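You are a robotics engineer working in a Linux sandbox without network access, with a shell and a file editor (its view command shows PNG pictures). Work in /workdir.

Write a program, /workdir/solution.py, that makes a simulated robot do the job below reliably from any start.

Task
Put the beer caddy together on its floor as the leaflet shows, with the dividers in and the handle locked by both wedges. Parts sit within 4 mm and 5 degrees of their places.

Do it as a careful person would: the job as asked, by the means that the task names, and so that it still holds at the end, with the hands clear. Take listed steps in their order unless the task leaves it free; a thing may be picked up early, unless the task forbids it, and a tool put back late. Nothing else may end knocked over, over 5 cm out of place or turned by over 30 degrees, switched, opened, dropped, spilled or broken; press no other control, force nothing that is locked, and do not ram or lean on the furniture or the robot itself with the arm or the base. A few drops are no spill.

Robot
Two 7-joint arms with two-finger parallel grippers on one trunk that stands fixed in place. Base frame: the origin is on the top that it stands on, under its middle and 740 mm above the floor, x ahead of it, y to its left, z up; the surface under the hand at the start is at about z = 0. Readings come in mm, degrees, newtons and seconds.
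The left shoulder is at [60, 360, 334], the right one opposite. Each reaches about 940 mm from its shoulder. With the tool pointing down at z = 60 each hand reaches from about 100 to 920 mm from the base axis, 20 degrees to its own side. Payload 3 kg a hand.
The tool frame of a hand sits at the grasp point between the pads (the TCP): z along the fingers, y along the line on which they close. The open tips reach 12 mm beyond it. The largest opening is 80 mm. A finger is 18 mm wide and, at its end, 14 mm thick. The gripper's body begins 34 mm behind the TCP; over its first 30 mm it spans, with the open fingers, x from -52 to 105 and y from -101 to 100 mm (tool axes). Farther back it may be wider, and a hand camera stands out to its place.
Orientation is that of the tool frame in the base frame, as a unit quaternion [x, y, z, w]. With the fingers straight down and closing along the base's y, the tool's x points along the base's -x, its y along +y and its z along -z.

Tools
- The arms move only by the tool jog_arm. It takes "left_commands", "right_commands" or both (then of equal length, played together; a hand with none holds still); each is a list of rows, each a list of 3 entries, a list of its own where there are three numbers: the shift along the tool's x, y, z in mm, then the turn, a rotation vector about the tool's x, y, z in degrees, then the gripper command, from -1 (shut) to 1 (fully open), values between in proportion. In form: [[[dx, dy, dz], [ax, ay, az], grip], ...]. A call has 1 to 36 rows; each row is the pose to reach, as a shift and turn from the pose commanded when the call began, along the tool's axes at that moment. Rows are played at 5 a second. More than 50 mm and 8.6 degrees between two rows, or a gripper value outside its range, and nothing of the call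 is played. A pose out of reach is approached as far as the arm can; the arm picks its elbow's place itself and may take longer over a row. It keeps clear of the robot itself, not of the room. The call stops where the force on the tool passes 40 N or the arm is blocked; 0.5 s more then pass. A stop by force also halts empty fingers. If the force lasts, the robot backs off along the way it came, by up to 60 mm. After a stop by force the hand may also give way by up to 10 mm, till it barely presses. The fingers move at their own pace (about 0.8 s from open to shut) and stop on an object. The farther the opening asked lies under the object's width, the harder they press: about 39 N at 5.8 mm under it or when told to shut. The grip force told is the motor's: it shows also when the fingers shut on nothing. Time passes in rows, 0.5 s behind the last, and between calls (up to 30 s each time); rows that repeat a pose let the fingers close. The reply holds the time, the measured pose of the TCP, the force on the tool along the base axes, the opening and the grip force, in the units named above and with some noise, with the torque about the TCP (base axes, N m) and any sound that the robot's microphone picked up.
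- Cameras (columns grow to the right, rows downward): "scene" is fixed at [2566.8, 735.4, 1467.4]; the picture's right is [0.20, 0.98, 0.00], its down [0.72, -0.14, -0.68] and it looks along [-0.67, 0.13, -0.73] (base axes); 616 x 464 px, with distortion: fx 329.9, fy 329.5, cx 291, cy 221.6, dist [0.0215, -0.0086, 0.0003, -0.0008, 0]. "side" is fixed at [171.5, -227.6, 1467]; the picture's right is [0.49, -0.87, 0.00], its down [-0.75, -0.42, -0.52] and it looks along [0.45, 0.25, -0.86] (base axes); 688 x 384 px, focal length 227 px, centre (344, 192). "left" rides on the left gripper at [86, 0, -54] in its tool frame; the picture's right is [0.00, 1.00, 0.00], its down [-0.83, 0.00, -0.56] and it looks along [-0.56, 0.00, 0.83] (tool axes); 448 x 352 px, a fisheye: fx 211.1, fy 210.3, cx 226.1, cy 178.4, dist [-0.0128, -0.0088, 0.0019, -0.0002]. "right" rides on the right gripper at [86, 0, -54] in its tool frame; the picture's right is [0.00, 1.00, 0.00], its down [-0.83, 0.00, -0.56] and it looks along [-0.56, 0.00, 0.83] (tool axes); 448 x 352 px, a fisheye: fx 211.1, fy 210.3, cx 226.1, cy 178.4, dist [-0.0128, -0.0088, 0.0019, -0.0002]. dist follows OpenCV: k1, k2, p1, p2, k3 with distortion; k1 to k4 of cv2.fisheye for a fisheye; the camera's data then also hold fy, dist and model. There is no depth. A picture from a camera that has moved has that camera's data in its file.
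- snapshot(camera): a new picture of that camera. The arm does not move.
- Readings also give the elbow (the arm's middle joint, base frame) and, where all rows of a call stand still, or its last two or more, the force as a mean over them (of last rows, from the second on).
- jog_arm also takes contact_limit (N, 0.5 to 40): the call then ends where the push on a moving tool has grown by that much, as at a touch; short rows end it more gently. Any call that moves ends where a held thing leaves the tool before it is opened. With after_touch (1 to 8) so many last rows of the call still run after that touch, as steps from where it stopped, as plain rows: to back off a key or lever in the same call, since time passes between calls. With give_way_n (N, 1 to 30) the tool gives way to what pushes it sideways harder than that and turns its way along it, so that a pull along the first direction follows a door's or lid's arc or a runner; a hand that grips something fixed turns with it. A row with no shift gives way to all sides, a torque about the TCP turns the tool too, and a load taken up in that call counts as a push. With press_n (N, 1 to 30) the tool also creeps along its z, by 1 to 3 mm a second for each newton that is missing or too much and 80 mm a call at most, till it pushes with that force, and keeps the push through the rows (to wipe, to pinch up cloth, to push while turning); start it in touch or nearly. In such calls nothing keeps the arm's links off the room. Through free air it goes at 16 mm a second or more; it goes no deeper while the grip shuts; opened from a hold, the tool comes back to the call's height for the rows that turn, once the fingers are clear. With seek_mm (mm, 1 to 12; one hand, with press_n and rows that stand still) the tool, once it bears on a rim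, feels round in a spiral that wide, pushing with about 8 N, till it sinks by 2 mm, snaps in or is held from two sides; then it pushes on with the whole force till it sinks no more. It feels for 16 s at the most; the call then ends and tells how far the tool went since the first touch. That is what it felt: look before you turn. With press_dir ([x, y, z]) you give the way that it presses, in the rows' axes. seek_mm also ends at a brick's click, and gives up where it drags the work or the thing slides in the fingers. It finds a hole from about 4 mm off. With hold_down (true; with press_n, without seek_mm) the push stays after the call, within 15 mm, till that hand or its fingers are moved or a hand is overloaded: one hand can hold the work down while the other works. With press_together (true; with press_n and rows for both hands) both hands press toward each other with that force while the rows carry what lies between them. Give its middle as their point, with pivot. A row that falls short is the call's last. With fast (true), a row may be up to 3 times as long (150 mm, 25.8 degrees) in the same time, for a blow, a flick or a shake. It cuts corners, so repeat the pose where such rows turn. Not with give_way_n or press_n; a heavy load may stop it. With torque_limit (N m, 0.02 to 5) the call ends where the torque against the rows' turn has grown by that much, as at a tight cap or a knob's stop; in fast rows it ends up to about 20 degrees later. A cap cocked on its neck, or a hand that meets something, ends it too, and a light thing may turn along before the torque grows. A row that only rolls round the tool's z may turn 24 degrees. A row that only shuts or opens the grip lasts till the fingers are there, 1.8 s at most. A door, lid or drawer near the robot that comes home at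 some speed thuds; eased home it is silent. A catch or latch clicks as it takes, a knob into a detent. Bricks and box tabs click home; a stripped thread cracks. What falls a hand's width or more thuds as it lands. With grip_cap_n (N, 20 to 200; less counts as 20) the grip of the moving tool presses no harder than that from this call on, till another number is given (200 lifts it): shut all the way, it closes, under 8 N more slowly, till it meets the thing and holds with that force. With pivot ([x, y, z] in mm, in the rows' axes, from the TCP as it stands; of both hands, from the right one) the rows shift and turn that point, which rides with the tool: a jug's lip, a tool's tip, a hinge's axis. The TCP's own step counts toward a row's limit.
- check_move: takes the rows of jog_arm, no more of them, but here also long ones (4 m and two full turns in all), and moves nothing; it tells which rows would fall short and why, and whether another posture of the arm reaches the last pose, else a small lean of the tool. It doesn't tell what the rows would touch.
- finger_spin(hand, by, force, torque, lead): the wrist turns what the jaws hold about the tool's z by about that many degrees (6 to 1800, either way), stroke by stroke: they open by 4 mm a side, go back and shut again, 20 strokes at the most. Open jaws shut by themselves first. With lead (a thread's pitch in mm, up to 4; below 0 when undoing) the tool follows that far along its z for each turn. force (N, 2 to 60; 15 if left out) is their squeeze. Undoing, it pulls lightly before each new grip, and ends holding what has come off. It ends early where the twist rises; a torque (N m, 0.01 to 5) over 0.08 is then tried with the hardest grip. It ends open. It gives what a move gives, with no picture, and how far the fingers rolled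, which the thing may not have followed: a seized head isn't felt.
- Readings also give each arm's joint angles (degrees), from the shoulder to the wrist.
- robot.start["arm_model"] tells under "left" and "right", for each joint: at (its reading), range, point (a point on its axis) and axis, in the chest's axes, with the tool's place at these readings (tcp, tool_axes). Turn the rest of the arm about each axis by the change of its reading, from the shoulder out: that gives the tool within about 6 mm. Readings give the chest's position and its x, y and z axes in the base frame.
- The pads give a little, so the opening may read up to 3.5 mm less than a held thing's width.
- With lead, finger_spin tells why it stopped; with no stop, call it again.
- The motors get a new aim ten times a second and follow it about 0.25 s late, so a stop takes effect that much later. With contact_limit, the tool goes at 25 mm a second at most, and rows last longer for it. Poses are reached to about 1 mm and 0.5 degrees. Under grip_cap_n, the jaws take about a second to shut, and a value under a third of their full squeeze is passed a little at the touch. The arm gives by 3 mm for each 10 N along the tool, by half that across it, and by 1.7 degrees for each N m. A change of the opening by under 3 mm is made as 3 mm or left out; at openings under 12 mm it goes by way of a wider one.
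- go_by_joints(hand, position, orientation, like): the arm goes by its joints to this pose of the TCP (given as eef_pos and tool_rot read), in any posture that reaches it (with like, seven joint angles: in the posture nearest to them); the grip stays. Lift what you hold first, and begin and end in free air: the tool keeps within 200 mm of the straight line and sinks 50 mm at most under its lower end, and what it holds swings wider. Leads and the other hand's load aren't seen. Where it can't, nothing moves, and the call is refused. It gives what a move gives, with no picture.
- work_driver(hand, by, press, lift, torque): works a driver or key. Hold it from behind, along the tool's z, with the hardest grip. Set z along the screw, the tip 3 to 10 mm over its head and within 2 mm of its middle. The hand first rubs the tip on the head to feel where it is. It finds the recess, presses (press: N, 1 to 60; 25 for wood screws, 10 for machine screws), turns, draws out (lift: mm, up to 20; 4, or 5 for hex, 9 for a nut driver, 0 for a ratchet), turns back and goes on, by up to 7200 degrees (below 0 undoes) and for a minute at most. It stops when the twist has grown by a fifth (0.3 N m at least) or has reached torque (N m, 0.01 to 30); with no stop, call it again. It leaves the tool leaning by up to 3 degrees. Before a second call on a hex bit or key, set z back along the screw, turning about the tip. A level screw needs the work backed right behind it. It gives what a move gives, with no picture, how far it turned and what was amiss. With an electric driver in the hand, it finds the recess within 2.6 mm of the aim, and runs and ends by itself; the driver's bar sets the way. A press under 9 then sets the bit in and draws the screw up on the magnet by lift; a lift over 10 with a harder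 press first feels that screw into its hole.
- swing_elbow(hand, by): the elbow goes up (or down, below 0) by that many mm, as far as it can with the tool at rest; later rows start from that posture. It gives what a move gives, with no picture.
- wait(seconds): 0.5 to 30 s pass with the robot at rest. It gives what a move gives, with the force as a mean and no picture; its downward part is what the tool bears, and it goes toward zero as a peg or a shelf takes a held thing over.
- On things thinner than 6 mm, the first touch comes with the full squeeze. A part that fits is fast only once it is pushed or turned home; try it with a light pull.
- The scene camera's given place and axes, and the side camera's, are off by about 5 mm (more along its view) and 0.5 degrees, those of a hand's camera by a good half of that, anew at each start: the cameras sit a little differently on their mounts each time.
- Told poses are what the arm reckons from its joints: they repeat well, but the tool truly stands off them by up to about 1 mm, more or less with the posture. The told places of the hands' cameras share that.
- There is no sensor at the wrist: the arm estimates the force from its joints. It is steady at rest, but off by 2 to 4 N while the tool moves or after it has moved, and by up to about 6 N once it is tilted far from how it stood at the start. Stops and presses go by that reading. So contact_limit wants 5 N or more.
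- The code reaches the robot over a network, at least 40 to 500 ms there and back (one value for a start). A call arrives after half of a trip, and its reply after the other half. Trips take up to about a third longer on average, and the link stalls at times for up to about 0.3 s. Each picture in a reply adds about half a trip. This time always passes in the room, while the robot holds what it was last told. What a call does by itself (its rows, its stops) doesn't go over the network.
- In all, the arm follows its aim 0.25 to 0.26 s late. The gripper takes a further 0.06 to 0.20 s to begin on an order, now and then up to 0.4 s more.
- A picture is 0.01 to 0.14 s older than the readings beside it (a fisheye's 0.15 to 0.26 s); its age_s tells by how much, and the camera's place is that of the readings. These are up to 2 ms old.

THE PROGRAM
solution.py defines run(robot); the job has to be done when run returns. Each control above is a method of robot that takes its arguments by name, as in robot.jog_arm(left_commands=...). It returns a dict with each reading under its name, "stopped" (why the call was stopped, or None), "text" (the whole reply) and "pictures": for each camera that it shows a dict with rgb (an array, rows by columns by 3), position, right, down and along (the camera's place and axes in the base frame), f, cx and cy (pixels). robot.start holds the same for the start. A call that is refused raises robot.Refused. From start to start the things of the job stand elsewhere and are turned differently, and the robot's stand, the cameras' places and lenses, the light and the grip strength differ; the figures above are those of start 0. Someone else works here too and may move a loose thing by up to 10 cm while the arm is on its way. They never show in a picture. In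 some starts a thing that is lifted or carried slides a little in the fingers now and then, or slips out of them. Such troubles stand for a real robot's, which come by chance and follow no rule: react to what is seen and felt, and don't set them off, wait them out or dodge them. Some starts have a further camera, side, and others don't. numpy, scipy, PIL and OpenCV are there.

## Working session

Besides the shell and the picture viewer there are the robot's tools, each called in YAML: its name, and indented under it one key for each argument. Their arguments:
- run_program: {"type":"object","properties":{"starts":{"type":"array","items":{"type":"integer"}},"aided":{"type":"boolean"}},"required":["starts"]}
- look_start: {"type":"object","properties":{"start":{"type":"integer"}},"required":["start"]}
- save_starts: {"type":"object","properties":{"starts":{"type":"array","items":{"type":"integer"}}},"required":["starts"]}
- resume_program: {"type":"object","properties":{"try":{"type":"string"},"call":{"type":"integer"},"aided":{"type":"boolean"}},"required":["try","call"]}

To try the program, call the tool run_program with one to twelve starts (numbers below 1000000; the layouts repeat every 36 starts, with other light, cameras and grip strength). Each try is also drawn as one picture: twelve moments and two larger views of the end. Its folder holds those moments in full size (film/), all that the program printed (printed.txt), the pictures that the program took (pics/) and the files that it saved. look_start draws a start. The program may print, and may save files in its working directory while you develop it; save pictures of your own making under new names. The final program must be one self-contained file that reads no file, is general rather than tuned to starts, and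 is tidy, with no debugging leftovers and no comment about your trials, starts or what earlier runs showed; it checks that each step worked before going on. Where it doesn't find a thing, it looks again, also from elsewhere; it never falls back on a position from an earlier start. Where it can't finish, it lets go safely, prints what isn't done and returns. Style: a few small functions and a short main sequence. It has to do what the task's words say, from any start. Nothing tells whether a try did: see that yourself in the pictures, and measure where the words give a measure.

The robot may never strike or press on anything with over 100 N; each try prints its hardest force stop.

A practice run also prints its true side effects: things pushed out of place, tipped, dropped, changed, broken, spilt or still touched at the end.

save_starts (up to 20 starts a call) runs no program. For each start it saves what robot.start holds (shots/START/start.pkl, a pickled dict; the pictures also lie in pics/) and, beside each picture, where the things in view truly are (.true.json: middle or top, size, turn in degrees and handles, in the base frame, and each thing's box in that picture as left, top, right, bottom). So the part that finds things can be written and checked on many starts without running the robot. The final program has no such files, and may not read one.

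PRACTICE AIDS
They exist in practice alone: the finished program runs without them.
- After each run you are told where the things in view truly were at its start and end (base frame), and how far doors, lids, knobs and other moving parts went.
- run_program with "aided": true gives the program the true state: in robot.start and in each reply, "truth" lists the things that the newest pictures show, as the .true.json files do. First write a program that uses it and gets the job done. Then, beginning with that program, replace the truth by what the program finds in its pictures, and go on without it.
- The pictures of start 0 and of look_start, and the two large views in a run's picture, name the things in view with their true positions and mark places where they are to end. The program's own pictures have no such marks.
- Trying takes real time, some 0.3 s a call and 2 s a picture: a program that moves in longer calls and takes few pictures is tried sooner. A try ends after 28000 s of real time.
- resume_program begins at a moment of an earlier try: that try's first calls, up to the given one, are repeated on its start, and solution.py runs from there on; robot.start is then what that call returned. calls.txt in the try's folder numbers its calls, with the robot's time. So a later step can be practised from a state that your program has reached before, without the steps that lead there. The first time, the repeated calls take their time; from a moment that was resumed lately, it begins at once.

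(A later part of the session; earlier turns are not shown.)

```bash
cd /workdir && cat src/a_geometry.py src/b_kinematics.py
```

```text
"""Builds the slotted beer caddy with two arms, in the order of its leaflet.

Parts are found and measured by fitting their outlines to the hand cameras' pictures.
One hand carries a part while the other one watches it go in. Units are mm and degrees.
"""
from collections import namedtuple
from contextlib import suppress
from functools import cache, cached_property
from itertools import product

import cv2
import numpy as np
from scipy.ndimage import distance_transform_edt, gaussian_filter, gaussian_filter1d
from scipy.sparse.csgraph import dijkstra
from scipy.spatial.distance import cdist
from scipy.spatial.transform import Rotation


class Trouble(Exception):
    """A step did not work."""


# ---------------------------------------------------------------- poses (4 x 4 matrices)

def frame(x=0.0, y=0.0, z=0.0, rx=0.0, ry=0.0, rz=0.0):
    """A shift, then turns about z, y and x; arrays give a stack of poses."""
    values = np.stack(np.broadcast_arrays(x, y, z, rx, ry, rz), -1).astype(float)
    return rigid(Rotation.from_euler("xyz", values[..., 3:], degrees=True).as_matrix(), values[..., :3])


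def rigid(axes, place):
    pose = np.zeros(np.shape(place)[:-1] + (4, 4))
    pose[..., :3, :3], pose[..., :3, 3], pose[..., 3, 3] = axes, place, 1
    return pose


def from_step(step):
    """The pose for a shift and a rotation vector."""
    step = np.array(step, float)
    return rigid(Rotation.from_rotvec(step[..., 3:], degrees=True).as_matrix(), step[..., :3])


def to_step(start, end):
    """The shift and rotation vector from one pose to another, in the axes of the first."""
    change = inv(start) @ end
    turn = Rotation.from_matrix(change[..., :3, :3]).as_rotvec(degrees=True)
    return np.concatenate([change[..., :3, 3], turn], -1)


def apart(start, end):
    """The distance and the angle between poses."""
    step = to_step(start, end)
    return norm(step[..., :3]), norm(step[..., 3:])


def between(start, end, mm, degrees):
    """Poses on the straight way to end, at most that far from each other."""
    distance, angle = apart(start, end)
    count = int(max(1, np.ceil(distance / mm), np.ceil(angle / degrees)))
    return start @ from_step(np.arange(1, count + 1)[:, None] / count * to_step(start, end))


def combinations(*values):
    """Every combination of the values, as one array for each."""
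    return np.array(list(product(*values))).T


def inv(pose):
    return np.linalg.inv(pose)


def norm(vectors):
    return np.sqrt(np.einsum("...k,...k", vectors, vectors))


def unit(vectors):
    return vectors / (norm(vectors)[..., None] + 1e-12)


def nearest_axis(vector):
    return np.trunc(vector / np.abs(vector).max())


def turned(pose, vectors):
    return vectors @ np.swapaxes(pose[..., :3, :3], -1, -2)


def placed(pose, points):
    return turned(pose, points) + pose[..., None, :3, 3]


# ---------------------------------------------------------------- shapes

HALF_TURNS = frame(rx=[0, 0, 180, 180], rz=[0, 180, 0, 180])
FLIP = HALF_TURNS[1]


class Shape:
    """A board: a counter-clockwise outline, drawn out along one axis, with holes and grooves."""
    CELL, RIM, GROOVE, EASED = 0.25, 12, 6, 0.22

    def __init__(self, outline, thickness, axis=1, holes=(), grooves=()):
        self.outline, self.half = np.array(outline, float), thickness / 2
        self.holes = [np.array(hole, float)[::-1] for hole in holes]
        self.grooves = [np.array(groove, float)[::-1] for groove in grooves]
        self.axes = np.eye(3)[[k for k in range(3) if k != axis] + [axis]]
        self.low = np.r_[self.outline.min(0), -self.half] @ self.axes
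        self.high = np.r_[self.outline.max(0), self.half] @ self.axes
        self.corner = self.outline.min(0) - self.RIM
        self.solid_map = self.distance_map([self.outline] + self.holes)
        self.groove_map = self.distance_map(self.grooves) if grooves else None
        self.points, self.along, self.face, self.side, self.across = self.edge_samples()
        self.core = self.points - 4 * self.side - 2 * self.face
        self.skin = self.skin_samples()
        self.twins = np.array([turn for turn in HALF_TURNS if self.alike(turn)])

    def alike(self, turn):
        return self.distance(placed(turn, self.points)).max() < 1

    def distance_map(self, polygons):
        size = ((np.ptp(self.outline, axis=0) + 2 * self.RIM) / self.CELL).astype(int)
        mask = np.zeros(size[::-1], np.uint8)
        cv2.fillPoly(mask, [np.round((p - self.corner) / self.CELL).astype(np.int32) for p in polygons], 1)
        outside, inside = (cv2.distanceTransform(m, cv2.DIST_L2, 5) for m in (1 - mask, mask))
        return (outside - np.maximum(inside - 1, 0)) * self.CELL

    def distance(self, points):
        """Signed distance from the surface, below zero inside."""
        local = points @ self.axes.T
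        cell = (local[..., :2] - self.corner) / self.CELL
        within = np.clip(cell, 0, np.array(self.solid_map.shape[::-1]) - 1)
        column, row = np.moveaxis(np.round(within).astype(int), -1, 0)
        flat = self.solid_map[row, column] + norm(cell - within) * self.CELL
        deep = np.abs(local[..., 2]) - self.half
        distance = np.where((flat > 0) & (deep > 0), np.hypot(flat, deep), np.maximum(flat, deep))
        if self.groove_map is None:
            return distance
        return np.maximum(distance, np.minimum(-self.groove_map[row, column], local[..., 2] - self.half + self.GROOVE))

    def edge_samples(self):
        """Points on the convex edges: direction, both faces' normals and the way across the narrow face."""
        rings = [(p, (1, -1), 2 * self.half) for p in [self.outline] + self.holes]
        rings += [(p, (1,), self.GROOVE) for p in self.grooves]
        up, rows = np.array([0, 0, 1.0]), []
        for polygon, signs, depth in rings:
            corners = np.c_[polygon, np.zeros(len(polygon))]
            for before, a, b in zip(np.roll(corners, 1, 0), corners, np.roll(corners, -1, 0)):
                along, last = unit(b - a), unit(a - before)
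                out, count = np.cross(along, up), int(round(norm(b - a) ** 0.8 / 2.2 - 0.6))
                for k, sign in product(range(count), signs):
                    point = a + (b - a) * (k + 0.75) / (count + 0.5) + sign * self.half * up
                    rows.append((point, along, sign * up, out, -sign * depth * up))
                if np.cross(last, along)[2] > 0.6 and len(signs) == 2:
                    rows += [(a + k * (self.half - 2) * up, up, np.cross(last, up), out, 0 * up)
                             for k in (-0.6, -0.2, 0.2, 0.6)]
        rows = np.array(rows) @ self.axes
        rows[:, 0] -= self.EASED * (rows[:, 2] + rows[:, 3])
        real = self.distance(rows[:, 0] - 0.5 * (rows[:, 2] + rows[:, 3])) < 0
        return rows[real].transpose(1, 0, 2)

    def skin_samples(self):
        """Points all over the surface, so close along the edges that no board passes between them unnoticed."""
        rim = np.concatenate([np.linspace(a, b, int(norm(b - a) / 8) + 1, endpoint=False)
                              for a, b in zip(self.outline, np.roll(self.outline, -1, 0))])
        grid = combinations(*map(np.arange, self.outline.min(0), self.outline.max(0), (16, 16))).T
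        grid = grid[self.distance(grid @ self.axes[:2]) < -2]
        layers = [(np.r_[rim, grid], level) for level in (-self.half, self.half)]
        layers += [(np.r_[self.outline, rim[k % 4::4]], level)
                   for k, level in enumerate(np.linspace(-self.half, self.half, int(self.half / 4) + 2)[1:-1])]
        return np.concatenate([flat @ self.axes[:2] + level * self.axes[2] for flat, level in layers])


def box(u0, u1, v0, v1, bevel=0.0):
    if not bevel:
        return [(u0, v0), (u1, v0), (u1, v1), (u0, v1)]
    return [(u0, v0 + bevel), (u0 + bevel, v0), (u1 - bevel, v0), (u1, v0 + bevel),
            (u1, v1 - bevel), (u1 - bevel, v1), (u0 + bevel, v1), (u0, v1 - bevel)]


def mirrored(half):
    """A whole outline from its right half, listed from the bottom up."""
    return list(half) + [(-u, v) for u, v in half[::-1]]


FLOOR = Shape(box(-128, 128, -83, 83), 18, axis=2, grooves=[box(-97.9, 97.9, -2.9, 2.9)],
              holes=[box(u - 6.4, u + 6.4, v - 15.4, v + 15.4) for u in (-108, 108) for v in (-36, 36)])
PANEL = Shape([(-83, -125), (-51, -125), (-51, -140), (-49, -142), (-23, -142), (-21, -140), (-21, -125),
               (21, -125), (21, -140), (23, -142), (49, -142), (51, -140), (51, -125), (83, -125),
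               (83, -10), (79.8, 20), (66.5, 68), (56.5, 93), (43.2, 116.5), (30.5, 129.5), (10, 141), (2, 142),
               (-7, 141), (-25.5, 130), (-31, 122), (-33.5, 104), (-32, 97), (-26, 87), (-14, 77), (5, 72), (9, 67),
               (12.3, 55), (11.3, 45), (4, 35.5), (-7, 24), (-39, 8.2), (-78, -5.8), (-83, -9)], 12,
              holes=[box(-10.5, 10.5, 100, 119)], grooves=[box(u - 5, u + 5, -150, 150) for u in (-71.5, 71.5)])
SLAT = Shape(mirrored([(79.5, -14), (86.5, -19), (105, -19), (107.3, -16.5),
                       (107.3, 16.5), (105, 19), (86.5, 19), (79.5, 14)]), 9)
LONG = Shape(mirrored([(97.5, -48), (97.5, 48), (39.9, 48), (36.9, 45), (36.9, 3), (31.1, 3), (31.1, 45), (28.1, 48)]), 5)
SHORT = Shape(mirrored([(2.9, 0), (2.9, -45), (66, -45), (66, 45)]), 5)
HANDLE = Shape(box(-140.8, 140.8, -10, 10, 3.5), 18, axis=2,
               holes=[box(u - 7.8, u + 7.8, -4.5, 4.5) for u in (-120.8, 120.8)])
WEDGE = Shape([(-10.5, -31), (-9.5, -32), (-3.5, -32), (2.9, -1.5), (10.5, -1.5), (10.5, 26.7), (5.3, 32), (-10.5, 32)], 8)
LEAFLET = Shape(box(-210, 210, -148.5, 148.5), 3)
LEAFLET.core = np.array([(153, 0, 40), (70, 0, 45), (-35, 0, 40), (-150, 0, 45), (-55, 0, -90), (-153, 0, -85)])

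FINGER = Shape([(0, -8), (10, -22), (10, -36), (27, -36), (27, -20), (15, 0), (14, 12), (0, 12)], 20, axis=0)
PALM = Shape([(-31, -108), (31, -108), (26, -70), (21, -40), (17, -34), (-17, -34), (-21, -40), (-26, -70)], 204)
BLOCK = Shape(box(-53, -20, -84, -42), 38)
WRIST = Shape(box(-50, 50, -250, -108), 100)
CAMERA = Shape([(30, -98), (92, -85), (111, -67), (98, -48), (79, -58), (76, -70), (30, -88)], 26)


class Body:
    """A shape at a pose in the base frame."""

    def __init__(self, shape, pose):
        self.shape, self.pose = shape, pose

    @property
    def place(self):
        return self.pose[:3, 3]

    @property
    def skin(self):
        return placed(self.pose, self.shape.skin)

    @property
    def fallen(self):
        return abs(self.pose[2, 2]) < 0.7

    def distance(self, points):
        return self.shape.distance((points - self.place) @ self.pose[:3, :3])

    def hides(self, eye, points, margin):
        """Which of the points cannot be seen from the eye because of this body."""
        start = (points - self.place) @ self.pose[:3, :3]
        way = (eye - points) @ self.pose[:3, :3] + 1e-9
        a, b = (self.shape.low - margin - start) / way, (self.shape.high + margin - start) / way
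        enter, leave = np.minimum(a, b).max(1).clip(0), np.maximum(a, b).min(1).clip(None, 1)
        hidden = enter < leave
        steps = np.linspace(enter[hidden], leave[hidden], 22)[1:-1, :, None]
        hidden[hidden] = (self.shape.distance(start[hidden] + steps * way[hidden]) < margin).any(0)
        return hidden


def hand_bodies(tool, opening):
    fingers = [Body(FINGER, tool @ frame(rz=turn) @ frame(y=opening / 2)) for turn in (0, 180)]
    return fingers + [Body(shape, tool) for shape in (PALM, BLOCK, CAMERA)]


# ---------------------------------------------------------------- kinematics

STRETCHED = 30  # the least bend of the elbow
SWEEP = np.array([12, 12, 10, 8, 5, 6, 3])  # about how many mm the hand moves for a degree of each joint
# Balls that cover an arm: (back from the wrist, sideways, radius), and (x, y, z, radius) in the tool's axes.
FOREARM = [(0, -14, 52), (0, 20, 52), (0, 52, 53), (0, 80, 57), (45, 70, 54), (90, 58, 52), (140, 40, 54),
           (190, 15, 56), (250, 0, 58), (320, 0, 58), (384, 0, 58)]
FLANGE = [(0, 0, -h, 46) for h in (128, 155, 185, 215, 250)] + [(0, y, -124, 27) for y in (-68, 68)]


class Chain:
    """One arm's joints, from the model that the robot tells."""

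    def __init__(self, start, side):
        model = start["arm_model"][side]
        chest = rigid(np.array(start["chest axes"]).T, start["chest position"])
        self.at = np.array(model["at"])
        self.low, self.high = np.array(model["range"]).T
        self.points = placed(chest, np.array(model["point"]))
        self.axes = unit(turned(chest, np.array(model["axis"])))
        axes = Rotation.from_matrix(np.array(model["tool_axes"]).T).as_matrix()
        self.tool = chest @ rigid(axes, model["tcp"])
        self.shoulder, self.mirror = self.points[0], np.sign(self.axes[0, 2])
        self.low[3] = STRETCHED

    def forward(self, joints):
        """Tool poses, joint points and joint axes for rows of joint angles."""
        pose, points, axes = np.tile(np.eye(4), (len(joints), 1, 1)), [], []
        for point, axis, change in zip(self.points, self.axes, (joints - self.at).T):
            points.append(pose[:, :3, :3] @ point + pose[:, :3, 3])
            axes.append(pose[:, :3, :3] @ axis)
            turn = Rotation.from_rotvec(change[:, None] * axis, degrees=True).as_matrix()
            pose = pose @ rigid(turn, point - turn @ point)
        return pose @ self.tool, np.stack(points, 1), np.stack(axes, 1)

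    def solve(self, tools, seeds, spare=5):
        """Joint angles near the seeds that give the tool poses, and where that worked."""
        joints = np.array(np.broadcast_to(seeds, (len(tools), 7)), float)
        open_rows = np.arange(len(tools))
        for _ in range(40):
            tool, points, axes = self.forward(joints[open_rows])
            turn = Rotation.from_matrix(tools[open_rows, :3, :3] @ tool[:, :3, :3].transpose(0, 2, 1)).as_rotvec()
            error = np.c_[(tools[open_rows, :3, 3] - tool[:, :3, 3]) / 300, turn]
            rates = np.concatenate([np.cross(axes, tool[:, None, :3, 3] - points) / 300, axes], 2)
            rates *= np.where(self.spare(joints[open_rows]) > spare + 0.01, 1, 0.2)[..., None]
            gain = np.linalg.solve(rates.transpose(0, 2, 1) @ rates + 5e-4 * np.eye(6), error[..., None])
            step = np.degrees(rates @ gain)[..., 0]
            step *= np.minimum(1, 25 / (np.abs(step).max(1, keepdims=True) + 1e-9))
            joints[open_rows] = np.clip(joints[open_rows] + step, self.low + spare, self.high - spare)
            open_rows = open_rows[norm(error) > 1e-3]
            if not len(open_rows):
                break
        return joints, ~np.isin(np.arange(len(tools)), open_rows)

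    def spare(self, joints):
        return np.minimum(joints - self.low, self.high - joints)

    def postures(self, tools, swings=(0,)):
        """Elbow-up postures for the tool poses: the poses' numbers and the joint angles."""
        wrist = tools[:, :3, 3] - 207 * tools[:, :3, 2] - self.shoulder
        heading = np.degrees(np.arctan2(wrist[:, 1], wrist[:, 0]))
        index, swing, roll = np.reshape(np.meshgrid(np.arange(len(tools)), swings, (-140, 40)), (3, -1))
        seeds = np.tile([0.0, 15, 0, 100, 0, 70, 0], (len(index), 1))
        seeds[:, 0], seeds[:, 2], seeds[:, 6] = self.mirror * (heading[index] + swing), -self.mirror * swing, roll
        joints, solved = self.solve(tools[index], seeds)
        return index[solved], joints[solved]

    def strain(self, joints):
        """How awkward postures are: near the joints' ends, with a twisted arm or with a low elbow."""
        cramped, low = (1 - self.spare(joints) / 30).clip(0), (np.abs(joints[:, 1]) - 68).clip(0) / 6
        return norm(np.c_[cramped, joints[:, [2, 4]] / 120, low]) ** 2

    def balls(self, joints):
        """Centres and radii of balls that cover the arm from the shoulder to the hand."""
        tool, points, axes = self.forward(joints)
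        elbow, wrist, bulge = points[:, 3], points[:, 5], self.mirror * axes[:, 5]
        back = axes[:, 4] * np.sign(((elbow - wrist) * axes[:, 4]).sum(1, keepdims=True))
        balls = [(wrist + a * back + b * bulge, r) for a, b, r in FOREARM]
        balls += [(elbow + b * axes[:, 3], 62) for b in (-45, 45)]
        balls += [(self.shoulder + b * axes[:, 1], 60) for b in (-70, 0, 70)]
        balls += [(self.shoulder + k * (points[:, 2] - self.shoulder), 68) for k in (0.3, 0.6, 0.9)]
        balls += [(tool[:, :3] @ (*centre, 1), r) for *centre, r in FLANGE]
        return np.stack([centre for centre, _ in balls], 1), np.array([r for _, r in balls])

    def distance(self, postures, points, radii=0):
        """For each row of points or balls: its least distance from this arm in any of the postures."""
        centres, sizes = self.balls(postures)
        distances = cdist(points.reshape(-1, 3), centres.reshape(-1, 3)) - np.tile(sizes, len(postures))
        return (distances.min(1).reshape(points.shape[:2]) - radii).min(1)
```

View /workdir/tmp/m.png

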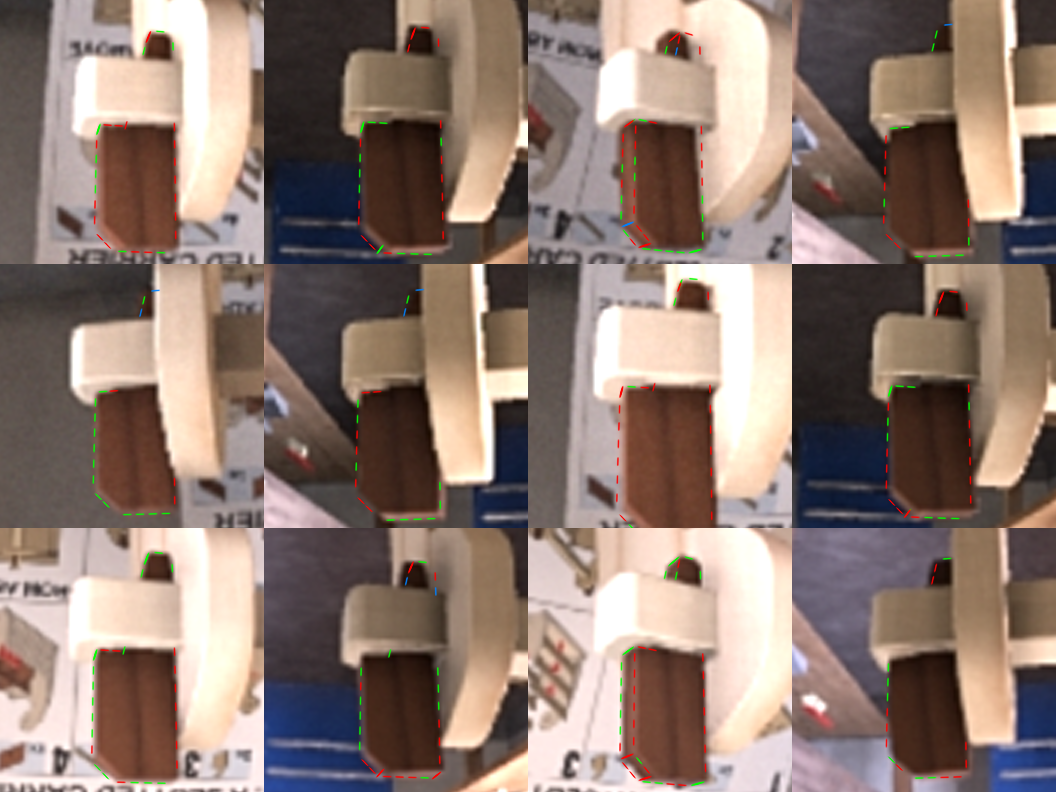

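```bash
cd /workdir && cat src/c_vision.py
```

```text
# ---------------------------------------------------------------- pictures

DARK = (LONG, SHORT, WEDGE)


class Mount:
    """How a hand camera sits off its told place."""

    def __init__(self):
        self.pose = np.eye(4)


class View:
    """A fisheye picture, with the hands as they stood when it was taken."""
    STEP = 0.25

    def __init__(self, picture, mount, hands):
        axes = Rotation.from_matrix(np.array([picture[key] for key in ("right", "down", "along")]).T)
        self.pose, self.mount = rigid(axes.as_matrix(), picture["position"]), mount
        self.told = self.pose  #D
        self.hands = [body for body in hands if body.distance(self.pose[:3, 3]) > 8]
        self.focal, self.centre = np.array([picture["f"], picture["fy"]]), np.array([picture["cx"], picture["cy"]])
        self.bend = np.r_[1, picture["dist"]][::-1]
        self.image = (picture["rgb"].astype(np.float32) / 255) ** 2

    @property
    def camera(self):
        return self.pose @ self.mount.pose

    def project(self, points):
        local = (points - self.camera[:3, 3]) @ self.camera[:3, :3]
        off = np.hypot(local[..., :1], local[..., 1:2]) + 1e-9
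        angle = np.minimum(np.arctan2(off, local[..., 2:]), 1.5)
        return self.centre + self.focal * local[..., :2] * (angle * np.polyval(self.bend, angle ** 2) / off)

    def shows(self, pixels):
        size = np.array(self.image.shape[1::-1])
        return ((pixels > 4) & (pixels < size - 5)).all(-1) & (norm(pixels - size / 2) < size[0] / 2 - 12)

    def sees(self, points, others):
        seen = self.shows(self.project(points))
        for body, margin in [(body, 1.5) for body in self.hands] + [(body, -0.2) for body in others]:
            seen[seen] = ~body.hides(self.camera[:3, 3], points[seen], margin)
        return seen

    def edges(self, body, scene):
        """The numbers of the body's edge points that are in sight."""
        shape, eye = body.shape, self.camera[:3, 3]
        points = placed(body.pose, shape.points)
        sight = unit(eye - points)
        face, side = ((turned(body.pose, normals) * sight).sum(1) for normals in (shape.face, shape.side))
        pixels, across = self.crossings(points, turned(body.pose, shape.along))
        width = np.abs(((self.project(placed(body.pose, shape.points + shape.across)) - pixels) * across).sum(1))
        seen = (np.maximum(face, side) > 0) & ((np.minimum(face, side) < 0) | (width > 3) | (width == 0))
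        seen &= (np.hypot(face, side) > 0.3) & above_rack(points)
        lifted = points + 0.6 * turned(body.pose, shape.face + shape.side)
        seen[seen] = self.sees(lifted[seen], {*scene, body})
        return np.flatnonzero(seen)

    def crossings(self, points, along):
        """The pixels of edge points, and the directions across the edges there."""
        pixels = self.project(points)
        return pixels, unit(self.project(points + 0.1 * along) - pixels)[..., ::-1] * (1, -1)

    def measure(self, body, index, reach):
        """Edge points, how moving them moves their pixels, how far off the picture's edges lie and how sharp they are."""
        points = placed(body.pose, body.shape.points[index])
        pixels, across = self.crossings(points, turned(body.pose, body.shape.along[index]))
        steps = np.arange(-2 * reach - 2, 2 * reach + 2.01, self.STEP)
        line = pixels[:, None] + steps[:, None] * across[:, None]
        strips = [(line + k * across[:, None, ::-1] * (1, -1)).astype(np.float32) for k in (-1.5, -0.5, 0.5, 1.5)]
        profile = np.mean([cv2.remap(self.image, strip, None, cv2.INTER_LINEAR) for strip in strips], 0)
        slope = norm(gaussian_filter1d(profile, 0.6 / self.STEP, axis=1, order=1, mode="nearest")) / self.STEP
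        level = np.sqrt(gaussian_filter1d(norm(profile), 1 / self.STEP, axis=1, mode="nearest") + 1e-3)
        sharp = slope / (2 * level * (level + 0.25))
        before, here, after = slope[:, :-2], slope[:, 1:-1], slope[:, 2:]
        merit = ((here > before) & (here >= after)) * sharp[:, 1:-1] / (1 + (steps[1:-1] / reach) ** 2) ** 2
        best = np.arange(len(points)), merit.argmax(1)
        fraction = (after - before)[best] / (2 * np.maximum((2 * here - before - after)[best], 1e-6))
        rates = np.stack([((self.project(points + 0.1 * axis) - pixels) * across).sum(1) for axis in np.eye(3)], 1) / 0.1
        return points, rates, steps[1:-1][best[1]] + fraction.clip(-1, 1) * self.STEP, sharp[:, 1:-1][best]

    def taken_by(self, bodies):
        """The pixels that show one of the bodies or nothing."""
        mask = (~self.shows(np.mgrid[:self.image.shape[1], :self.image.shape[0]].T)).astype(np.uint8, order="C")
        for pixels in (self.project(body.skin) for body in bodies):
            if self.shows(pixels).any():
                cv2.fillConvexPoly(mask, cv2.convexHull(pixels[self.shows(pixels)].astype(np.int32)), 1)
        return cv2.dilate(mask, np.ones((5, 5))) > 0

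    @cached_property
    def covered(self):
        return self.taken_by(self.hands)

    @cached_property
    def off_wood(self):
        """Per pixel: the angle to the nearest colour of any wood, and of dark red wood."""
        red, green, blue = np.moveaxis(np.log(cv2.GaussianBlur(self.image, (0, 0), 0.8) + 0.004) / 2, -1, 0)
        grey = ~self.covered & (red - blue <= np.percentile((red - blue)[~self.covered], 15))
        ruddy, yellow = (tint - np.median(tint[grey]) for tint in (red - green, green - blue))
        warm = (ruddy + yellow > 0.2 - 0.1 * np.exp(2 * red)) & (ruddy > 0)
        masks = (warm | (red > -0.05), warm & (ruddy > 0.1 + 0.45 * yellow))
        return [cv2.distanceTransform(cv2.medianBlur(np.uint8(~mask), 3), cv2.DIST_L2, 3) / self.focal[0] for mask in masks]

    @cached_property
    def grain(self):
        """Per pixel: how clear an edge runs there and its doubled direction, as a complex number."""
        colour = np.log(cv2.GaussianBlur(self.image, (0, 0), 0.8) + 0.02) / 2
        slope = np.gradient(colour, axis=1) + 1j * np.gradient(colour, axis=0)
        tensor = gaussian_filter((slope ** 2).mean(2), 1.2)
        return tensor / np.sqrt(np.abs(tensor) * (np.abs(tensor) + 0.07 ** 2) + 1e-12) * ~self.covered

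    def at(self, layer, pixels):
        column, row = np.moveaxis(np.clip(pixels + 0.5, 0, np.array(layer.shape[1::-1]) - 1).astype(int), -1, 0)
        return layer[row, column]


def above_rack(points):
    """Which of a part's points are too high to be hidden by a rack on the table."""
    heights = points[:, 2]
    return (heights > min(heights.max() / 2, 33)) | (heights.min() > 10)


def thinned(items, count):
    return items[np.random.default_rng(0).permutation(len(items))[:count]]


def leverage(pose, points, rates):
    """How the pixels move with a shift and turn of the pose that carries the points."""
    return np.c_[rates @ pose[:3, :3], np.radians(np.cross(points - pose[:3, 3], rates)) @ pose[:3, :3]]


def fit(views, bodies, scene, loose, reaches=(3, 2, 1.5, 1, 1)):
    """Shifts the loose bodies, views and mounts, each within its six spreads, till the outlines match the pictures."""
    sights = [(view, body, index) for view, body in product(views, bodies) if len(index := view.edges(body, scene))]
    first, spread = np.array([thing.pose for thing in loose]), np.concatenate(list(loose.values()))
    columns = {thing: slice(6 * k, 6 * k + 6) for k, thing in enumerate(loose)}
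    for reach in reaches if sights else ():
        rows = []
        for view, body, index in sights:
            points, rates, offsets, sharp = view.measure(body, index, reach)
            block = np.zeros((len(index), len(spread)))
            for thing, pose, sign in ((body, body.pose, 1), (view, view.pose, -1), (view.mount, view.camera, -1)):
                if thing in loose:
                    block[:, columns[thing]] = sign * leverage(pose, points, rates)
            rows.append((block, offsets, np.clip(sharp / 0.12, 0, 1) ** 2 / 0.3))
        block, offsets, trust = (np.concatenate(part) for part in zip(*rows))
        moved, step = to_step(first, np.array([thing.pose for thing in loose])).ravel(), np.zeros(len(spread))
        for scale in (reach, 0.6 * reach, 0.4 * reach, 0.4 * reach):
            weighted = block.T * trust / (1 + ((offsets - block @ step) / scale) ** 2) ** 1.5
            step = np.linalg.solve(weighted @ block + np.diag(spread ** -2.0), weighted @ offsets - moved / spread ** 2)
        for thing in loose:
            thing.pose = thing.pose @ from_step(step[columns[thing]])


def readings(body, views, scene):
    """What the views measure along the body's outline, in one array for each quantity."""
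    found = [view.measure(body, index, 1) for view in views if len(index := view.edges(body, scene))]
    return [np.concatenate(part) for part in zip((np.zeros((0, 3)), np.zeros((0, 3)), [], []), *found)]


def support(body, views, scene):
    """The share of the body's outline that the pictures bear out."""
    _, _, offsets, sharp = readings(body, views, scene)
    return ((np.abs(offsets) < 0.8) & (sharp > 0.035)).sum() / (len(sharp) + 3 * len(views) + 1)


def lead(rival, body, views, scene):
    """By how much the pictures bear out a rival better than the body, along the edges where the two differ."""
    change, shares = rival.pose @ inv(body.pose) - np.eye(4), []
    for each in (rival, body):
        points, rates, offsets, sharp = readings(each, views, scene)
        weights = np.minimum((placed(change, points) * rates).sum(1) ** 2, 1)
        shares.append(weights @ ((np.abs(offsets) < 0.6) * np.minimum(sharp / 0.07, 1) ** 2) / (weights.sum() + 8))
    return shares[0] - shares[1]


def settle_on(body, poses, views, scene):
    """Gives the body that one of a row of poses which the pictures bear out best, in doubt the first."""
    change = poses[-1] @ inv(poses[0]) - np.eye(4)
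    change /= norm(placed(change, body.skin)).max()
    scores = -0.25 * norm(placed(poses - poses[0], body.shape.skin)).max(1).clip(0, 10)
    for k, pose in enumerate(poses):
        points, rates, offsets, sharp = readings(Body(body.shape, pose), views, set(scene) - {body})
        telling = (placed(change, points) * unit(rates)).sum(1) ** 2
        scores[k] += telling @ (np.exp(-offsets ** 2) * np.minimum(sharp / 0.1, 1) - 0.2)
    body.pose = poses[scores.argmax()]


def likeness(shape, poses, views, index):
    """For many poses: how well the edge points of these numbers fall on edges of the pictures."""
    points = placed(poses, shape.points[index])
    total, count = np.zeros(len(poses)), np.full(len(poses), len(index) / 2)
    for view in views:
        face, side = ((turned(poses, normals[index]) * (view.camera[:3, 3] - points)).sum(2) > 0
                      for normals in (shape.face, shape.side))
        pixels, across = view.crossings(points, turned(poses, shape.along[index]))
        seen = (face != side) & ~view.at(view.covered, pixels)
        total += (seen * (view.at(view.grain, pixels) * (across @ (1, -1j)) ** 2).real.clip(0) ** 2).sum(1)
        count += seen.sum(1)
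    return total / count


class Search:
    """Looks for parts that rest on the table, so far along x and y from a centre, past bodies that are in the way."""
    CELL = 4

    def __init__(self, views, centre, reach, in_the_way=()):
        self.blind = {view: view.covered | view.taken_by(in_the_way) for view in views}
        steps = [np.arange(-half - 180, half + 181, self.CELL) for half in reach]
        grid = np.stack(np.meshgrid(*steps, [0], indexing="ij"), -1)[:, :, 0]
        self.views, self.area, self.grid = views, (np.abs(grid[..., :2]) < reach).all(2), grid + (*centre[:2], 0)

    @cache
    def wood(self, level, dark):
        """For a layer of space: 1 where it looks like wood from all sides, -1 where it doesn't, 0 where unseen."""
        points, votes = self.grid + (0, 0, level * self.CELL), 0
        for view in self.views:
            pixels = view.project(points)
            near = [view.at(off, pixels) * norm(points - view.camera[:3, 3]) < self.CELL for off in view.off_wood]
            votes += np.select([near[dark], near[0]], [1, -1.2], -3.5) * ~view.at(self.blind[view], pixels)
        return np.sign(votes).astype(np.int8)

    def places(self, shape, stance):
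        """Poses at which the shape covers only wood colour, with other colours nearby."""
        core, found, dark = placed(stance, shape.core), [], shape in DARK
        core = thinned(core[above_rack(core)], 24)
        layer = self.wood(round(core[:, 2].min() / self.CELL), dark)
        near = [distance_transform_edt(layer != kind) * self.CELL < 20 + np.ptp(core[:, 0]) / 2 for kind in (1, -1)]
        spots = np.argwhere(self.area & near[0] & near[1])
        span = 180 if shape.alike(inv(stance) @ frame(rz=180) @ stance) else 360
        for yaw in np.arange(0, span, min(15, 300 // norm(core[:, :2]).max() + 1)):
            left, unseen = spots, np.zeros(len(spots))
            for i, j, level in np.round(placed(frame(rz=yaw), core) / self.CELL).astype(int):
                unseen += np.array([1, 0, 9])[self.wood(level, dark)[left[:, 0] + i, left[:, 1] + j]]
                left, unseen = left[unseen < 9], unseen[unseen < 9]
            found += list(frame(*self.grid[tuple(left.T)].T, rz=yaw) @ stance) if len(left) else []
        return np.reshape(found, (-1, 4, 4))

    def find(self, shape, stances, scene, count, least=0.5):
        poses = ranked(shape, np.concatenate([self.places(shape, stance) for stance in stances]), self.views, 16)
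        found = []
        while len(found) < count:
            for body in found[-1:] or scene:
                poses = poses[clear_of(body, shape, poses, 24 if shape is WEDGE else 8)]
            body = best_match(shape, poses[:600], self.views, scene + found, None, look_alikes(shape), least)
            if not body:
                break
            found.append(body)
        return found


def look_alikes(shape):
    """Changes of a resting part's pose that are easily overlooked."""
    return [FLIP, *frame(y=(4, -4)), *(frame(z=(4, -4)) if shape is SLAT else ())]


def resting(body):
    """How far a thing on the table may be off a pose that is nearly right."""
    if body.shape in (LEAFLET, PANEL) or body.fallen:
        return 5, 5, 3, 2, 1, 4
    return 5, 5, 0.2 if body.shape in DARK else 1, 0.05, 0.05, 4


def clear_of(body, shape, poses, margin):
    """At which poses the shape does not share its room with the body."""
    return (body.distance(placed(poses, thinned(shape.core, 16))) < margin).sum(1) < 3


def ranked(shape, poses, views, count):
    """The poses, the likeliest first, judged by so many edge points."""
    if not len(poses):
        return poses
    index = thinned(np.flatnonzero(above_rack(placed(poses[0], shape.points))), count)
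    scores = [likeness(shape, some, views, index) for some in np.array_split(poses, len(poses) // 1000 + 1)]
    return poses[np.argsort(-np.concatenate(scores))]


def best_match(shape, poses, views, scene, spread, changes=(), least=0.5):
    """The body that the pictures bear out best, fitted from the likeliest poses and with those changes, or None."""
    def attempt(pose, reaches):
        body = Body(shape, pose)
        fit(views, [body], scene, {body: resting(body) if spread is None else spread}, reaches)
        shares[body] = support(body, views, scene) * all(clear_of(other, shape, body.pose[None], 0) for other in scene)

    poses, shares = ranked(shape, poses, views, 80), {None: least}
    while len(poses) and len(shares) < 6 and max(shares.values()) < 0.8:
        attempt(poses[0], (3, 2, 1.5, 1))
        poses = poses[Body(shape, poses[0]).distance(placed(poses, thinned(shape.skin, 40))).max(1) > 7]
    if body := max(shares, key=shares.get):
        for change in changes:
            attempt(body.pose @ change, (1.5, 1, 1))
    print(np.sort(list(shares.values())[1:])[::-1][:3].round(2).tolist(), end=' ')  #D
    return max(shares, key=shares.get)
```

```bash
cd /workdir && cat src/d_arms.py src/g_main.py src/x_dev.py
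```

```text
# ---------------------------------------------------------------- arms

CAMERA_IN_TOOL = frame(86, 0, -54, ry=-34.2) @ frame(rz=90)
WIDE = 80  # the largest opening
FAR = 35  # gaps are measured up to this
MARGIN = 25  # the gap kept on free ways
WALL_BEHIND_FLOOR = 370
# Ways round an obstacle: back along the tool, toward the shoulder, up.
DETOURS = [(50, 0, 0), (120, 0, 0), (0, 0, 35), (0, 0, 70), (0, 0, 160), (0, 0, 300),
           (0, 100, 100), (150, 80, 150), (0, 220, 200)]
PARKED = combinations((0, 20), [-40], [0], (105, 85), [0], [60], [-45]).T


def gaps(points, bodies, radii=0):
    """For each row of points or balls: its least distance from the bodies, as far as that is below FAR."""
    reach, axes = FAR + float(np.max(radii)), points.reshape(-1, 3).T.astype(np.float32, order="C")
    gap = np.full(axes.shape[1], reach)
    for body in bodies:
        skin = body.skin.T.astype(np.float32, order="C")
        low, high = skin.min(1, keepdims=True) - reach, skin.max(1, keepdims=True) + reach
        near = np.flatnonzero(((axes > low) & (axes < high)).all(0))
        if len(near):
            gap[near] = np.minimum(gap[near], body.distance(axes[:, near].T))
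    return (gap.reshape(points.shape[:2]) - radii).min(1)


def bounds(points, bodies, radii=0):
    """For each row of points or balls: its least distance from the bodies, the table, the trunk and the wall."""
    x, y, z = np.moveaxis(points, -1, 0)
    wall = [y - body.place[1] + WALL_BEHIND_FLOOR for body in bodies if body.shape is FLOOR]
    shoulders = np.maximum(np.hypot(x - 60, np.minimum(np.abs(y) - 290, 0)) - 68, z - 450) + 1000 * np.any(radii)
    fixed = np.min([z, np.hypot(x + z / 6, y) - 55, shoulders, *wall], 0) - radii
    return np.minimum(fixed.min(1), gaps(points, bodies, radii))


def clearance(points, centres, radii, bodies):
    return np.minimum(bounds(points, bodies), bounds(centres, bodies, radii))


@cache
def hand_skin(opening):
    return np.concatenate([body.skin for body in hand_bodies(np.eye(4), opening)])


class Arm:
    """One arm: its readings, what it holds, and its moves."""

    def __init__(self, robot, side, scene):
        self.robot, self.side, self.scene, self.other = robot, side, scene, None
        self.chain, self.mount = Chain(robot.start, side), Mount()
        self.sign = np.sign(self.chain.shoulder[1])
        self.opening, self.load, self.grip, self.failures = WIDE, None, None, 0
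        self.read(robot.start)
        self.aim = self.tool

    def told(self, reply):
        return rigid(Rotation.from_quat(reply[f"{self.side}_tool_rot"]).as_matrix(), reply[f"{self.side}_eef_pos"])

    def read(self, reply):
        self.tool = self.told(reply)
        self.joints = np.array(reply[f"{self.side}_joint angles"])
        self.force = np.array(reply[f"{self.side}_contact_force"])
        self.width = reply[f"{self.side}_grip_width"]
        if self.load and self.width < 1:
            self.load = None
            raise Trouble("the part slipped out of the fingers")
        if self.load:
            self.load.pose = self.tool @ self.grip

    def hold(self, part):
        """From now on the part rides with the hand, as it lies now."""
        self.load, self.grip = part, inv(self.tool) @ part.pose

    def varied(self, costs):
        """Costs, shuffled the more the more often the step has failed, so that it is tried in another way."""
        return costs + 1.5 * self.failures * np.random.default_rng(self.failures).random(len(costs))

    def settle(self):
        """Waits till the pictures show the arms at rest."""
        reply = self.robot.wait(seconds=0.5)
        self.read(reply)
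        self.other.read(reply)

    def look(self):
        picture = self.robot.snapshot(camera=self.side)["pictures"][self.side]
        hands = hand_bodies(self.tool, self.width) + hand_bodies(self.other.tool, self.other.width)
        return View(picture, self.mount, [Body(WRIST, self.other.tool)] + hands)

    def jog(self, tools, **options):
        """Plays tool poses as rows; False if the robot stopped on the way."""
        for rows in np.array_split(tools, len(tools) // 20 + 1):
            commands = [[step[:3], step[3:], 2 * self.opening / WIDE - 1] for step in to_step(self.aim, rows).tolist()]
            reply = self.robot.jog_arm(**{f"{self.side}_commands": commands}, **options)
            way = np.concatenate([between(a, b, 0.1, 0.1) for a, b in zip([self.aim, *rows], rows)])
            off = norm(way[:, :3, 3] - reply[f"{self.side}_eef_pos"])
            self.aim = way[off.argmin() if reply["stopped"] or off[-1] > 10 else -1]
            self.read(reply)
            if off[-1] > 10 and not reply["stopped"] or reply["stopped"] and (not options or off.min() > 3):
                self.aim = self.tool
            if reply["stopped"] or off[-1] > 10:
                return False
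        return True

    def move(self, *tools, stride=20, **options):
        """Goes straight from pose to pose, so many mm a row."""
        legs = [between(a, b, stride, min(stride, 7)) for a, b in zip([self.aim, *tools], tools)]
        return self.jog(np.concatenate(legs), **options)

    def fingers(self, opening):
        self.opening = opening
        if opening:
            self.load = None
        self.move(self.aim)

    def swing(self, joints):
        """Goes to a posture, all joints in step; a way that bends far is done in halves."""
        way = np.linspace(self.joints, joints, 11)
        tools = self.chain.forward(way)[0]
        places, short = tools[:, :3, 3], np.abs(joints - self.joints).max() < 12
        bow, sag = norm(places - np.linspace(*places[::10], 11)).max(), places[::10, 2].min() - places[:, 2].min()
        if (bow < 120 and sag < 30 or short) and self.go_by_joints(tools[-1], joints):
            if np.abs(joints - self.joints).max() > 45:
                self.go_by_joints(tools[0], way[0])
                raise Trouble(f"the {self.side} arm took another posture")
        elif not short:
            self.swing(way[5])
            self.swing(joints)
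        elif not self.move(tools[-1]):
            raise Trouble(f"the {self.side} arm may not go there")

    def go_by_joints(self, tool, joints):
        """False if the robot refuses."""
        try:
            reply = self.robot.go_by_joints(hand=self.side, position=tool[:3, 3].tolist(), like=joints.tolist(),
                                            orientation=Rotation.from_matrix(tool[:3, :3]).as_quat().tolist())
        except self.robot.Refused:
            return False
        arrived = max(apart(tool, self.told(reply))) < 5
        self.aim = tool if arrived else self.told(reply)
        self.read(reply)
        if not arrived:
            raise Trouble(f"the {self.side} arm was stopped on its way")
        return True

    def extent(self, joints):
        """For rows of joint angles: points on the hand and its load, and the centres and radii of the arm's balls."""
        skin = hand_skin(round(self.width))
        skin = np.r_[skin, placed(self.grip, self.load.shape.skin)] if self.load else skin
        return placed(self.chain.forward(joints)[0], skin), *self.chain.balls(joints)

    def elbow_room(self, joints, postures):
        """For rows of joint angles: the least distance from the other arm in any of its postures."""
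        points, centres, radii = self.extent(joints)
        radii = radii - MARGIN * (norm(centres[0] - self.chain.shoulder) < 110)
        hands = [body for tool in self.other.chain.forward(postures)[0] for body in hand_bodies(tool, self.other.width)]
        return np.min([gaps(points, hands), gaps(centres, hands, radii),
                       self.other.chain.distance(postures, points[:, ::5]),
                       self.other.chain.distance(postures, centres, radii)], 0)

    def room(self, joints, avoid=()):
        """For rows of joint angles: the room round the arm; the other one counts as it stands and in these postures."""
        return np.minimum(clearance(*self.extent(joints), [body for body in self.scene if body is not self.load]),
                          self.elbow_room(joints, np.array([self.other.joints, *avoid])))

    def collides(self, tools, bodies):
        """Whether the hand or the arm would touch the bodies at any of these poses close by."""
        centres, radii = self.chain.balls(self.chain.solve(tools, self.joints)[0])
        return min(*gaps(placed(tools, hand_skin(round(self.width))), bodies), *gaps(centres, bodies, radii)) < -2

    def route(self, goal, margin=MARGIN):
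        """The quickest clear chain of postures that ends in the goal; empty if there is none."""
        ends = np.array([self.joints, goal])
        tight = self.room(ends)
        if tight[1] <= 0:
            return []

        def roomy(joints):
            near_ends = tight - 0.2 * np.abs(tight) - 2 + np.abs(joints[:, None] - ends) @ SWEEP / 60
            return self.room(joints) >= np.minimum(near_ends, margin).min(1)

        def clear(a, b):
            way = np.linspace(a, b, int(np.abs(a - b) @ SWEEP / 20) + 2)
            return roomy(way[::5]).all() and roomy(way).all()

        if clear(*ends):
            return ends[1:]
        nodes = self.stations(ends)
        nodes = np.r_[ends, nodes[roomy(nodes)]]
        times, checked = np.abs(nodes[:, None] - nodes).max(2) + 30, set()
        for _ in range(300):
            before, path = dijkstra(times, indices=1, return_predecessors=True)[1], [0]
            while before[path[-1]] >= 0:
                path.append(before[path[-1]])
            legs = [leg for leg in zip(path, path[1:]) if leg not in checked]
            if not path[1:]:
                break
            if not legs:
                return nodes[path[1:]]
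            checked.add(legs[0])
            if not clear(*nodes[list(legs[0])]):
                times[legs[0]] = times[legs[0][::-1]] = 0
        return self.route(goal, 10) if margin > 10 else []

    def stations(self, ends):
        """Postures round the way between two: with the hand higher up, drawn back or anyhow."""
        way = np.linspace(*ends, 5).repeat(len(DETOURS), 0)
        tools = self.chain.forward(way)[0]
        back, near, up = np.tile(DETOURS, (5, 1)).T
        tools[:, :3, 3] += near[:, None] * unit((self.chain.shoulder - tools[:, :3, 3]) * (1, 1, 0))
        found = self.chain.solve(frame(z=up) @ tools @ frame(z=-back), way)[0]
        found = np.r_[found, np.random.default_rng(0).normal(found.repeat(2, 0), 15)]
        return found[(self.chain.spare(found).min(1) > 4) & (self.chain.strain(found) < 2)]

    def go(self, goal):
        """Goes to a posture; False if there is no clear way."""
        route = self.route(goal)
        for joints in route:
            self.swing(joints)
        return len(route) > 0

    def travel(self, goal, then=()):
        """Goes to a posture; the other arm first makes way if it is near that one or those that are to follow."""
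        postures, way = np.array([goal, *then]), np.linspace(self.joints, goal, 6)[1:]
        crowded = self.elbow_room(np.r_[postures, way], self.other.joints[None]).min() < MARGIN
        if crowded or not self.go(goal):
            self.other.make_way(postures)
            if not self.go(goal):
                raise Trouble(f"there is no clear way for the {self.side} arm")

    def reach(self, postures, costs=0, avoid=()):
        """Goes to the best posture that leaves room, also for those postures of the other arm; False if there is none."""
        costs = costs + self.chain.strain(postures) + np.abs(postures - self.joints).max(1, initial=0) / 300
        failed = []
        for goal in postures[np.argsort(self.varied(costs))]:
            if all(np.abs(goal - other).max() > 30 for other in failed) and self.room(goal[None], avoid)[0] > MARGIN:
                if self.go(goal):
                    return True
                failed.append(goal)
        return False

    def park(self, avoid=()):
        return self.reach(np.r_[PARKED, np.where(np.arange(7) < 6, PARKED, self.joints)], avoid=avoid)

    def make_way(self, avoid=()):
        """Parks if the hand is empty; the other arm goes first if it shuts this one in."""
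        if not self.load and not self.park(avoid):
            self.other.park()
            self.park(avoid)

    def face(self, pose, target, distance, sides, slant, lowest=0, avoid=(), rolls=(0,)):
        """Turns the camera on a target in the pose's axes, if it can from one of those sides and at that slant."""
        all_round = np.min(sides) + np.arange(0, 360, 20)
        scale, side, lean, roll = combinations((0.85, 1, 1.2, 1.5), all_round, range(-30, 16, 15), rolls)
        turn = np.abs((side[:, None] - sides + 180) % 360 - 180).min(1)
        tools = pose @ frame(*target, rx=180, rz=side) @ frame(ry=-slant - lean) @ frame(z=-distance * scale, rz=90 + roll)
        bodies = {*self.scene, Body(PALM, self.other.tool), Body(WRIST, self.other.tool)} - {self.other.load}
        hidden = np.any([body.hides(pose[:3] @ (*target, 1), tools[:, :3, 3], -1) for body in bodies], 0)
        costs = (4 * np.log(scale)) ** 2 + (turn / 30) ** 2 + (lean / 14) ** 2 + 12 * hidden
        tools = tools @ inv(CAMERA_IN_TOOL)
        high = placed(tools, hand_skin(WIDE))[..., 2].min(1) > lowest
        index, postures = self.chain.postures(tools[high])
        return self.reach(postures, costs[high][index], avoid)


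def run(robot):
    job, to_do = Job(robot), list(STEPS)
    try:
        job.retry(job.survey)
        job.mount(LAY_READY)
        while to_do:
            job.mount(to_do[0])
            to_do.pop(0)
        job.retry(job.right_wedges)
    except (Trouble, robot.Refused) as trouble:
        undone = [step.name for step in to_do] + ["setting the wedges straight"]
        print(f"Stopped because {trouble}. Not done: {', '.join(undone)}.")
    for action in (job.set_down, job.withdraw):
        with suppress(Trouble, robot.Refused):
            action()


import pickle, time, traceback, os
np.set_printoptions(suppress=True, precision=1, linewidth=200, floatmode='fixed')
SHAPES = dict(FLOOR=FLOOR, LEAFLET=LEAFLET, PANEL=PANEL, SLAT=SLAT, LONG=LONG, SHORT=SHORT, HANDLE=HANDLE, WEDGE=WEDGE)
NAME = {v: k for k, v in SHAPES.items()}
def state(job):
    return dict(scene=[(NAME[b.shape], b.pose, b in job.built) for b in job.scene], homes={job.scene.index(b): p for b, p in job.homes.items()},
        arms={a.side: dict(mount=a.mount.pose, aim=a.aim, tool=a.tool, width=a.width, joints=a.joints, opening=a.opening, grip=a.grip, load=job.scene.index(a.load) if a.load in job.scene else None) for a in job.arms})
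def restore(job, st):
    for n, p, built in st['scene']:
        b = Body(SHAPES[n], np.array(p)); job.scene.append(b)
        if built: job.built.append(b)
        if n == 'FLOOR': job.floor = b
    job.homes.update({job.scene[k]: p for k, p in st['homes'].items()})
    for a in job.arms:
        d = st['arms'][a.side]; a.mount.pose = np.array(d['mount']); a.opening = d['opening']; a.aim = np.array(d['aim'])
        if d['load'] is not None: a.load = job.scene[d['load']]; a.grip = np.array(d['grip'])
class Spy:
    def __init__(s, robot): s.robot = robot; s.start = robot.start; s.Refused = robot.Refused; s.log = []; s.job = None
    def __getattr__(s, name):
        def call(**kw):
            e = dict(name=name, kw=kw, state=state(s.job), where=[f.name for f in traceback.extract_stack()[-6:-1]]); s.log.append(e)
            try: r = getattr(s.robot, name)(**kw)
            except s.Refused as x: print('REFUSED', name, x); e['refused'] = str(x); raise
            e['reply'] = r; s.clock = r.get('clock', getattr(s, '__dict__').get('clock'))
            extra = [l for l in r['text'].split('\n') if l and not l.startswith(('left', 'right', 'head pan', 'chest', 'clock', 'hardest', 'stops so'))] if name != 'snapshot' else []
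            if extra: print('  #%d' % len(s.log), ' '.join(extra)[:230])
            return r
        return call
_run, _init, _mount, _survey = run, Job.__init__, Job.mount, Job.survey
def run(robot):
    spy = Spy(robot); marks = {}
    def init(job, r):
        _init(job, r); spy.job = job
    def mount(job, step):
        k = next((k for k, s in enumerate(STEPS) if s is step), -1)
        if k in SKIP.get(round(robot.start['left_eef_pos'][0]), ()) or k >= LAST or RESUME and k < FIRST: return
        if k < 0: print('\nFOUND', [(NAME[b.shape], *b.place.round(1).tolist()) for b in job.scene])
        print(f'== step {k} {step.name} call {len(spy.log)} clock {spy.__dict__.get("clock")} cpu {time.process_time():.0f}'); marks[k] = (sum('reply' in e for e in spy.log), state(job))
        _mount(job, step)
    Job.__init__, Job.mount = init, mount
    if RESUME: Job.survey = lambda job: restore(job, pickle.loads(RESUME))
    try: _run(spy)
    except Exception: print('CRASH', traceback.format_exc()[-900:])
    pickle.dump(dict(log=spy.log, marks=marks), open('log.pkl', 'wb'))
    print('cpu', round(time.process_time()), '\n' + '-' * 1500)
SKIP = {}
```

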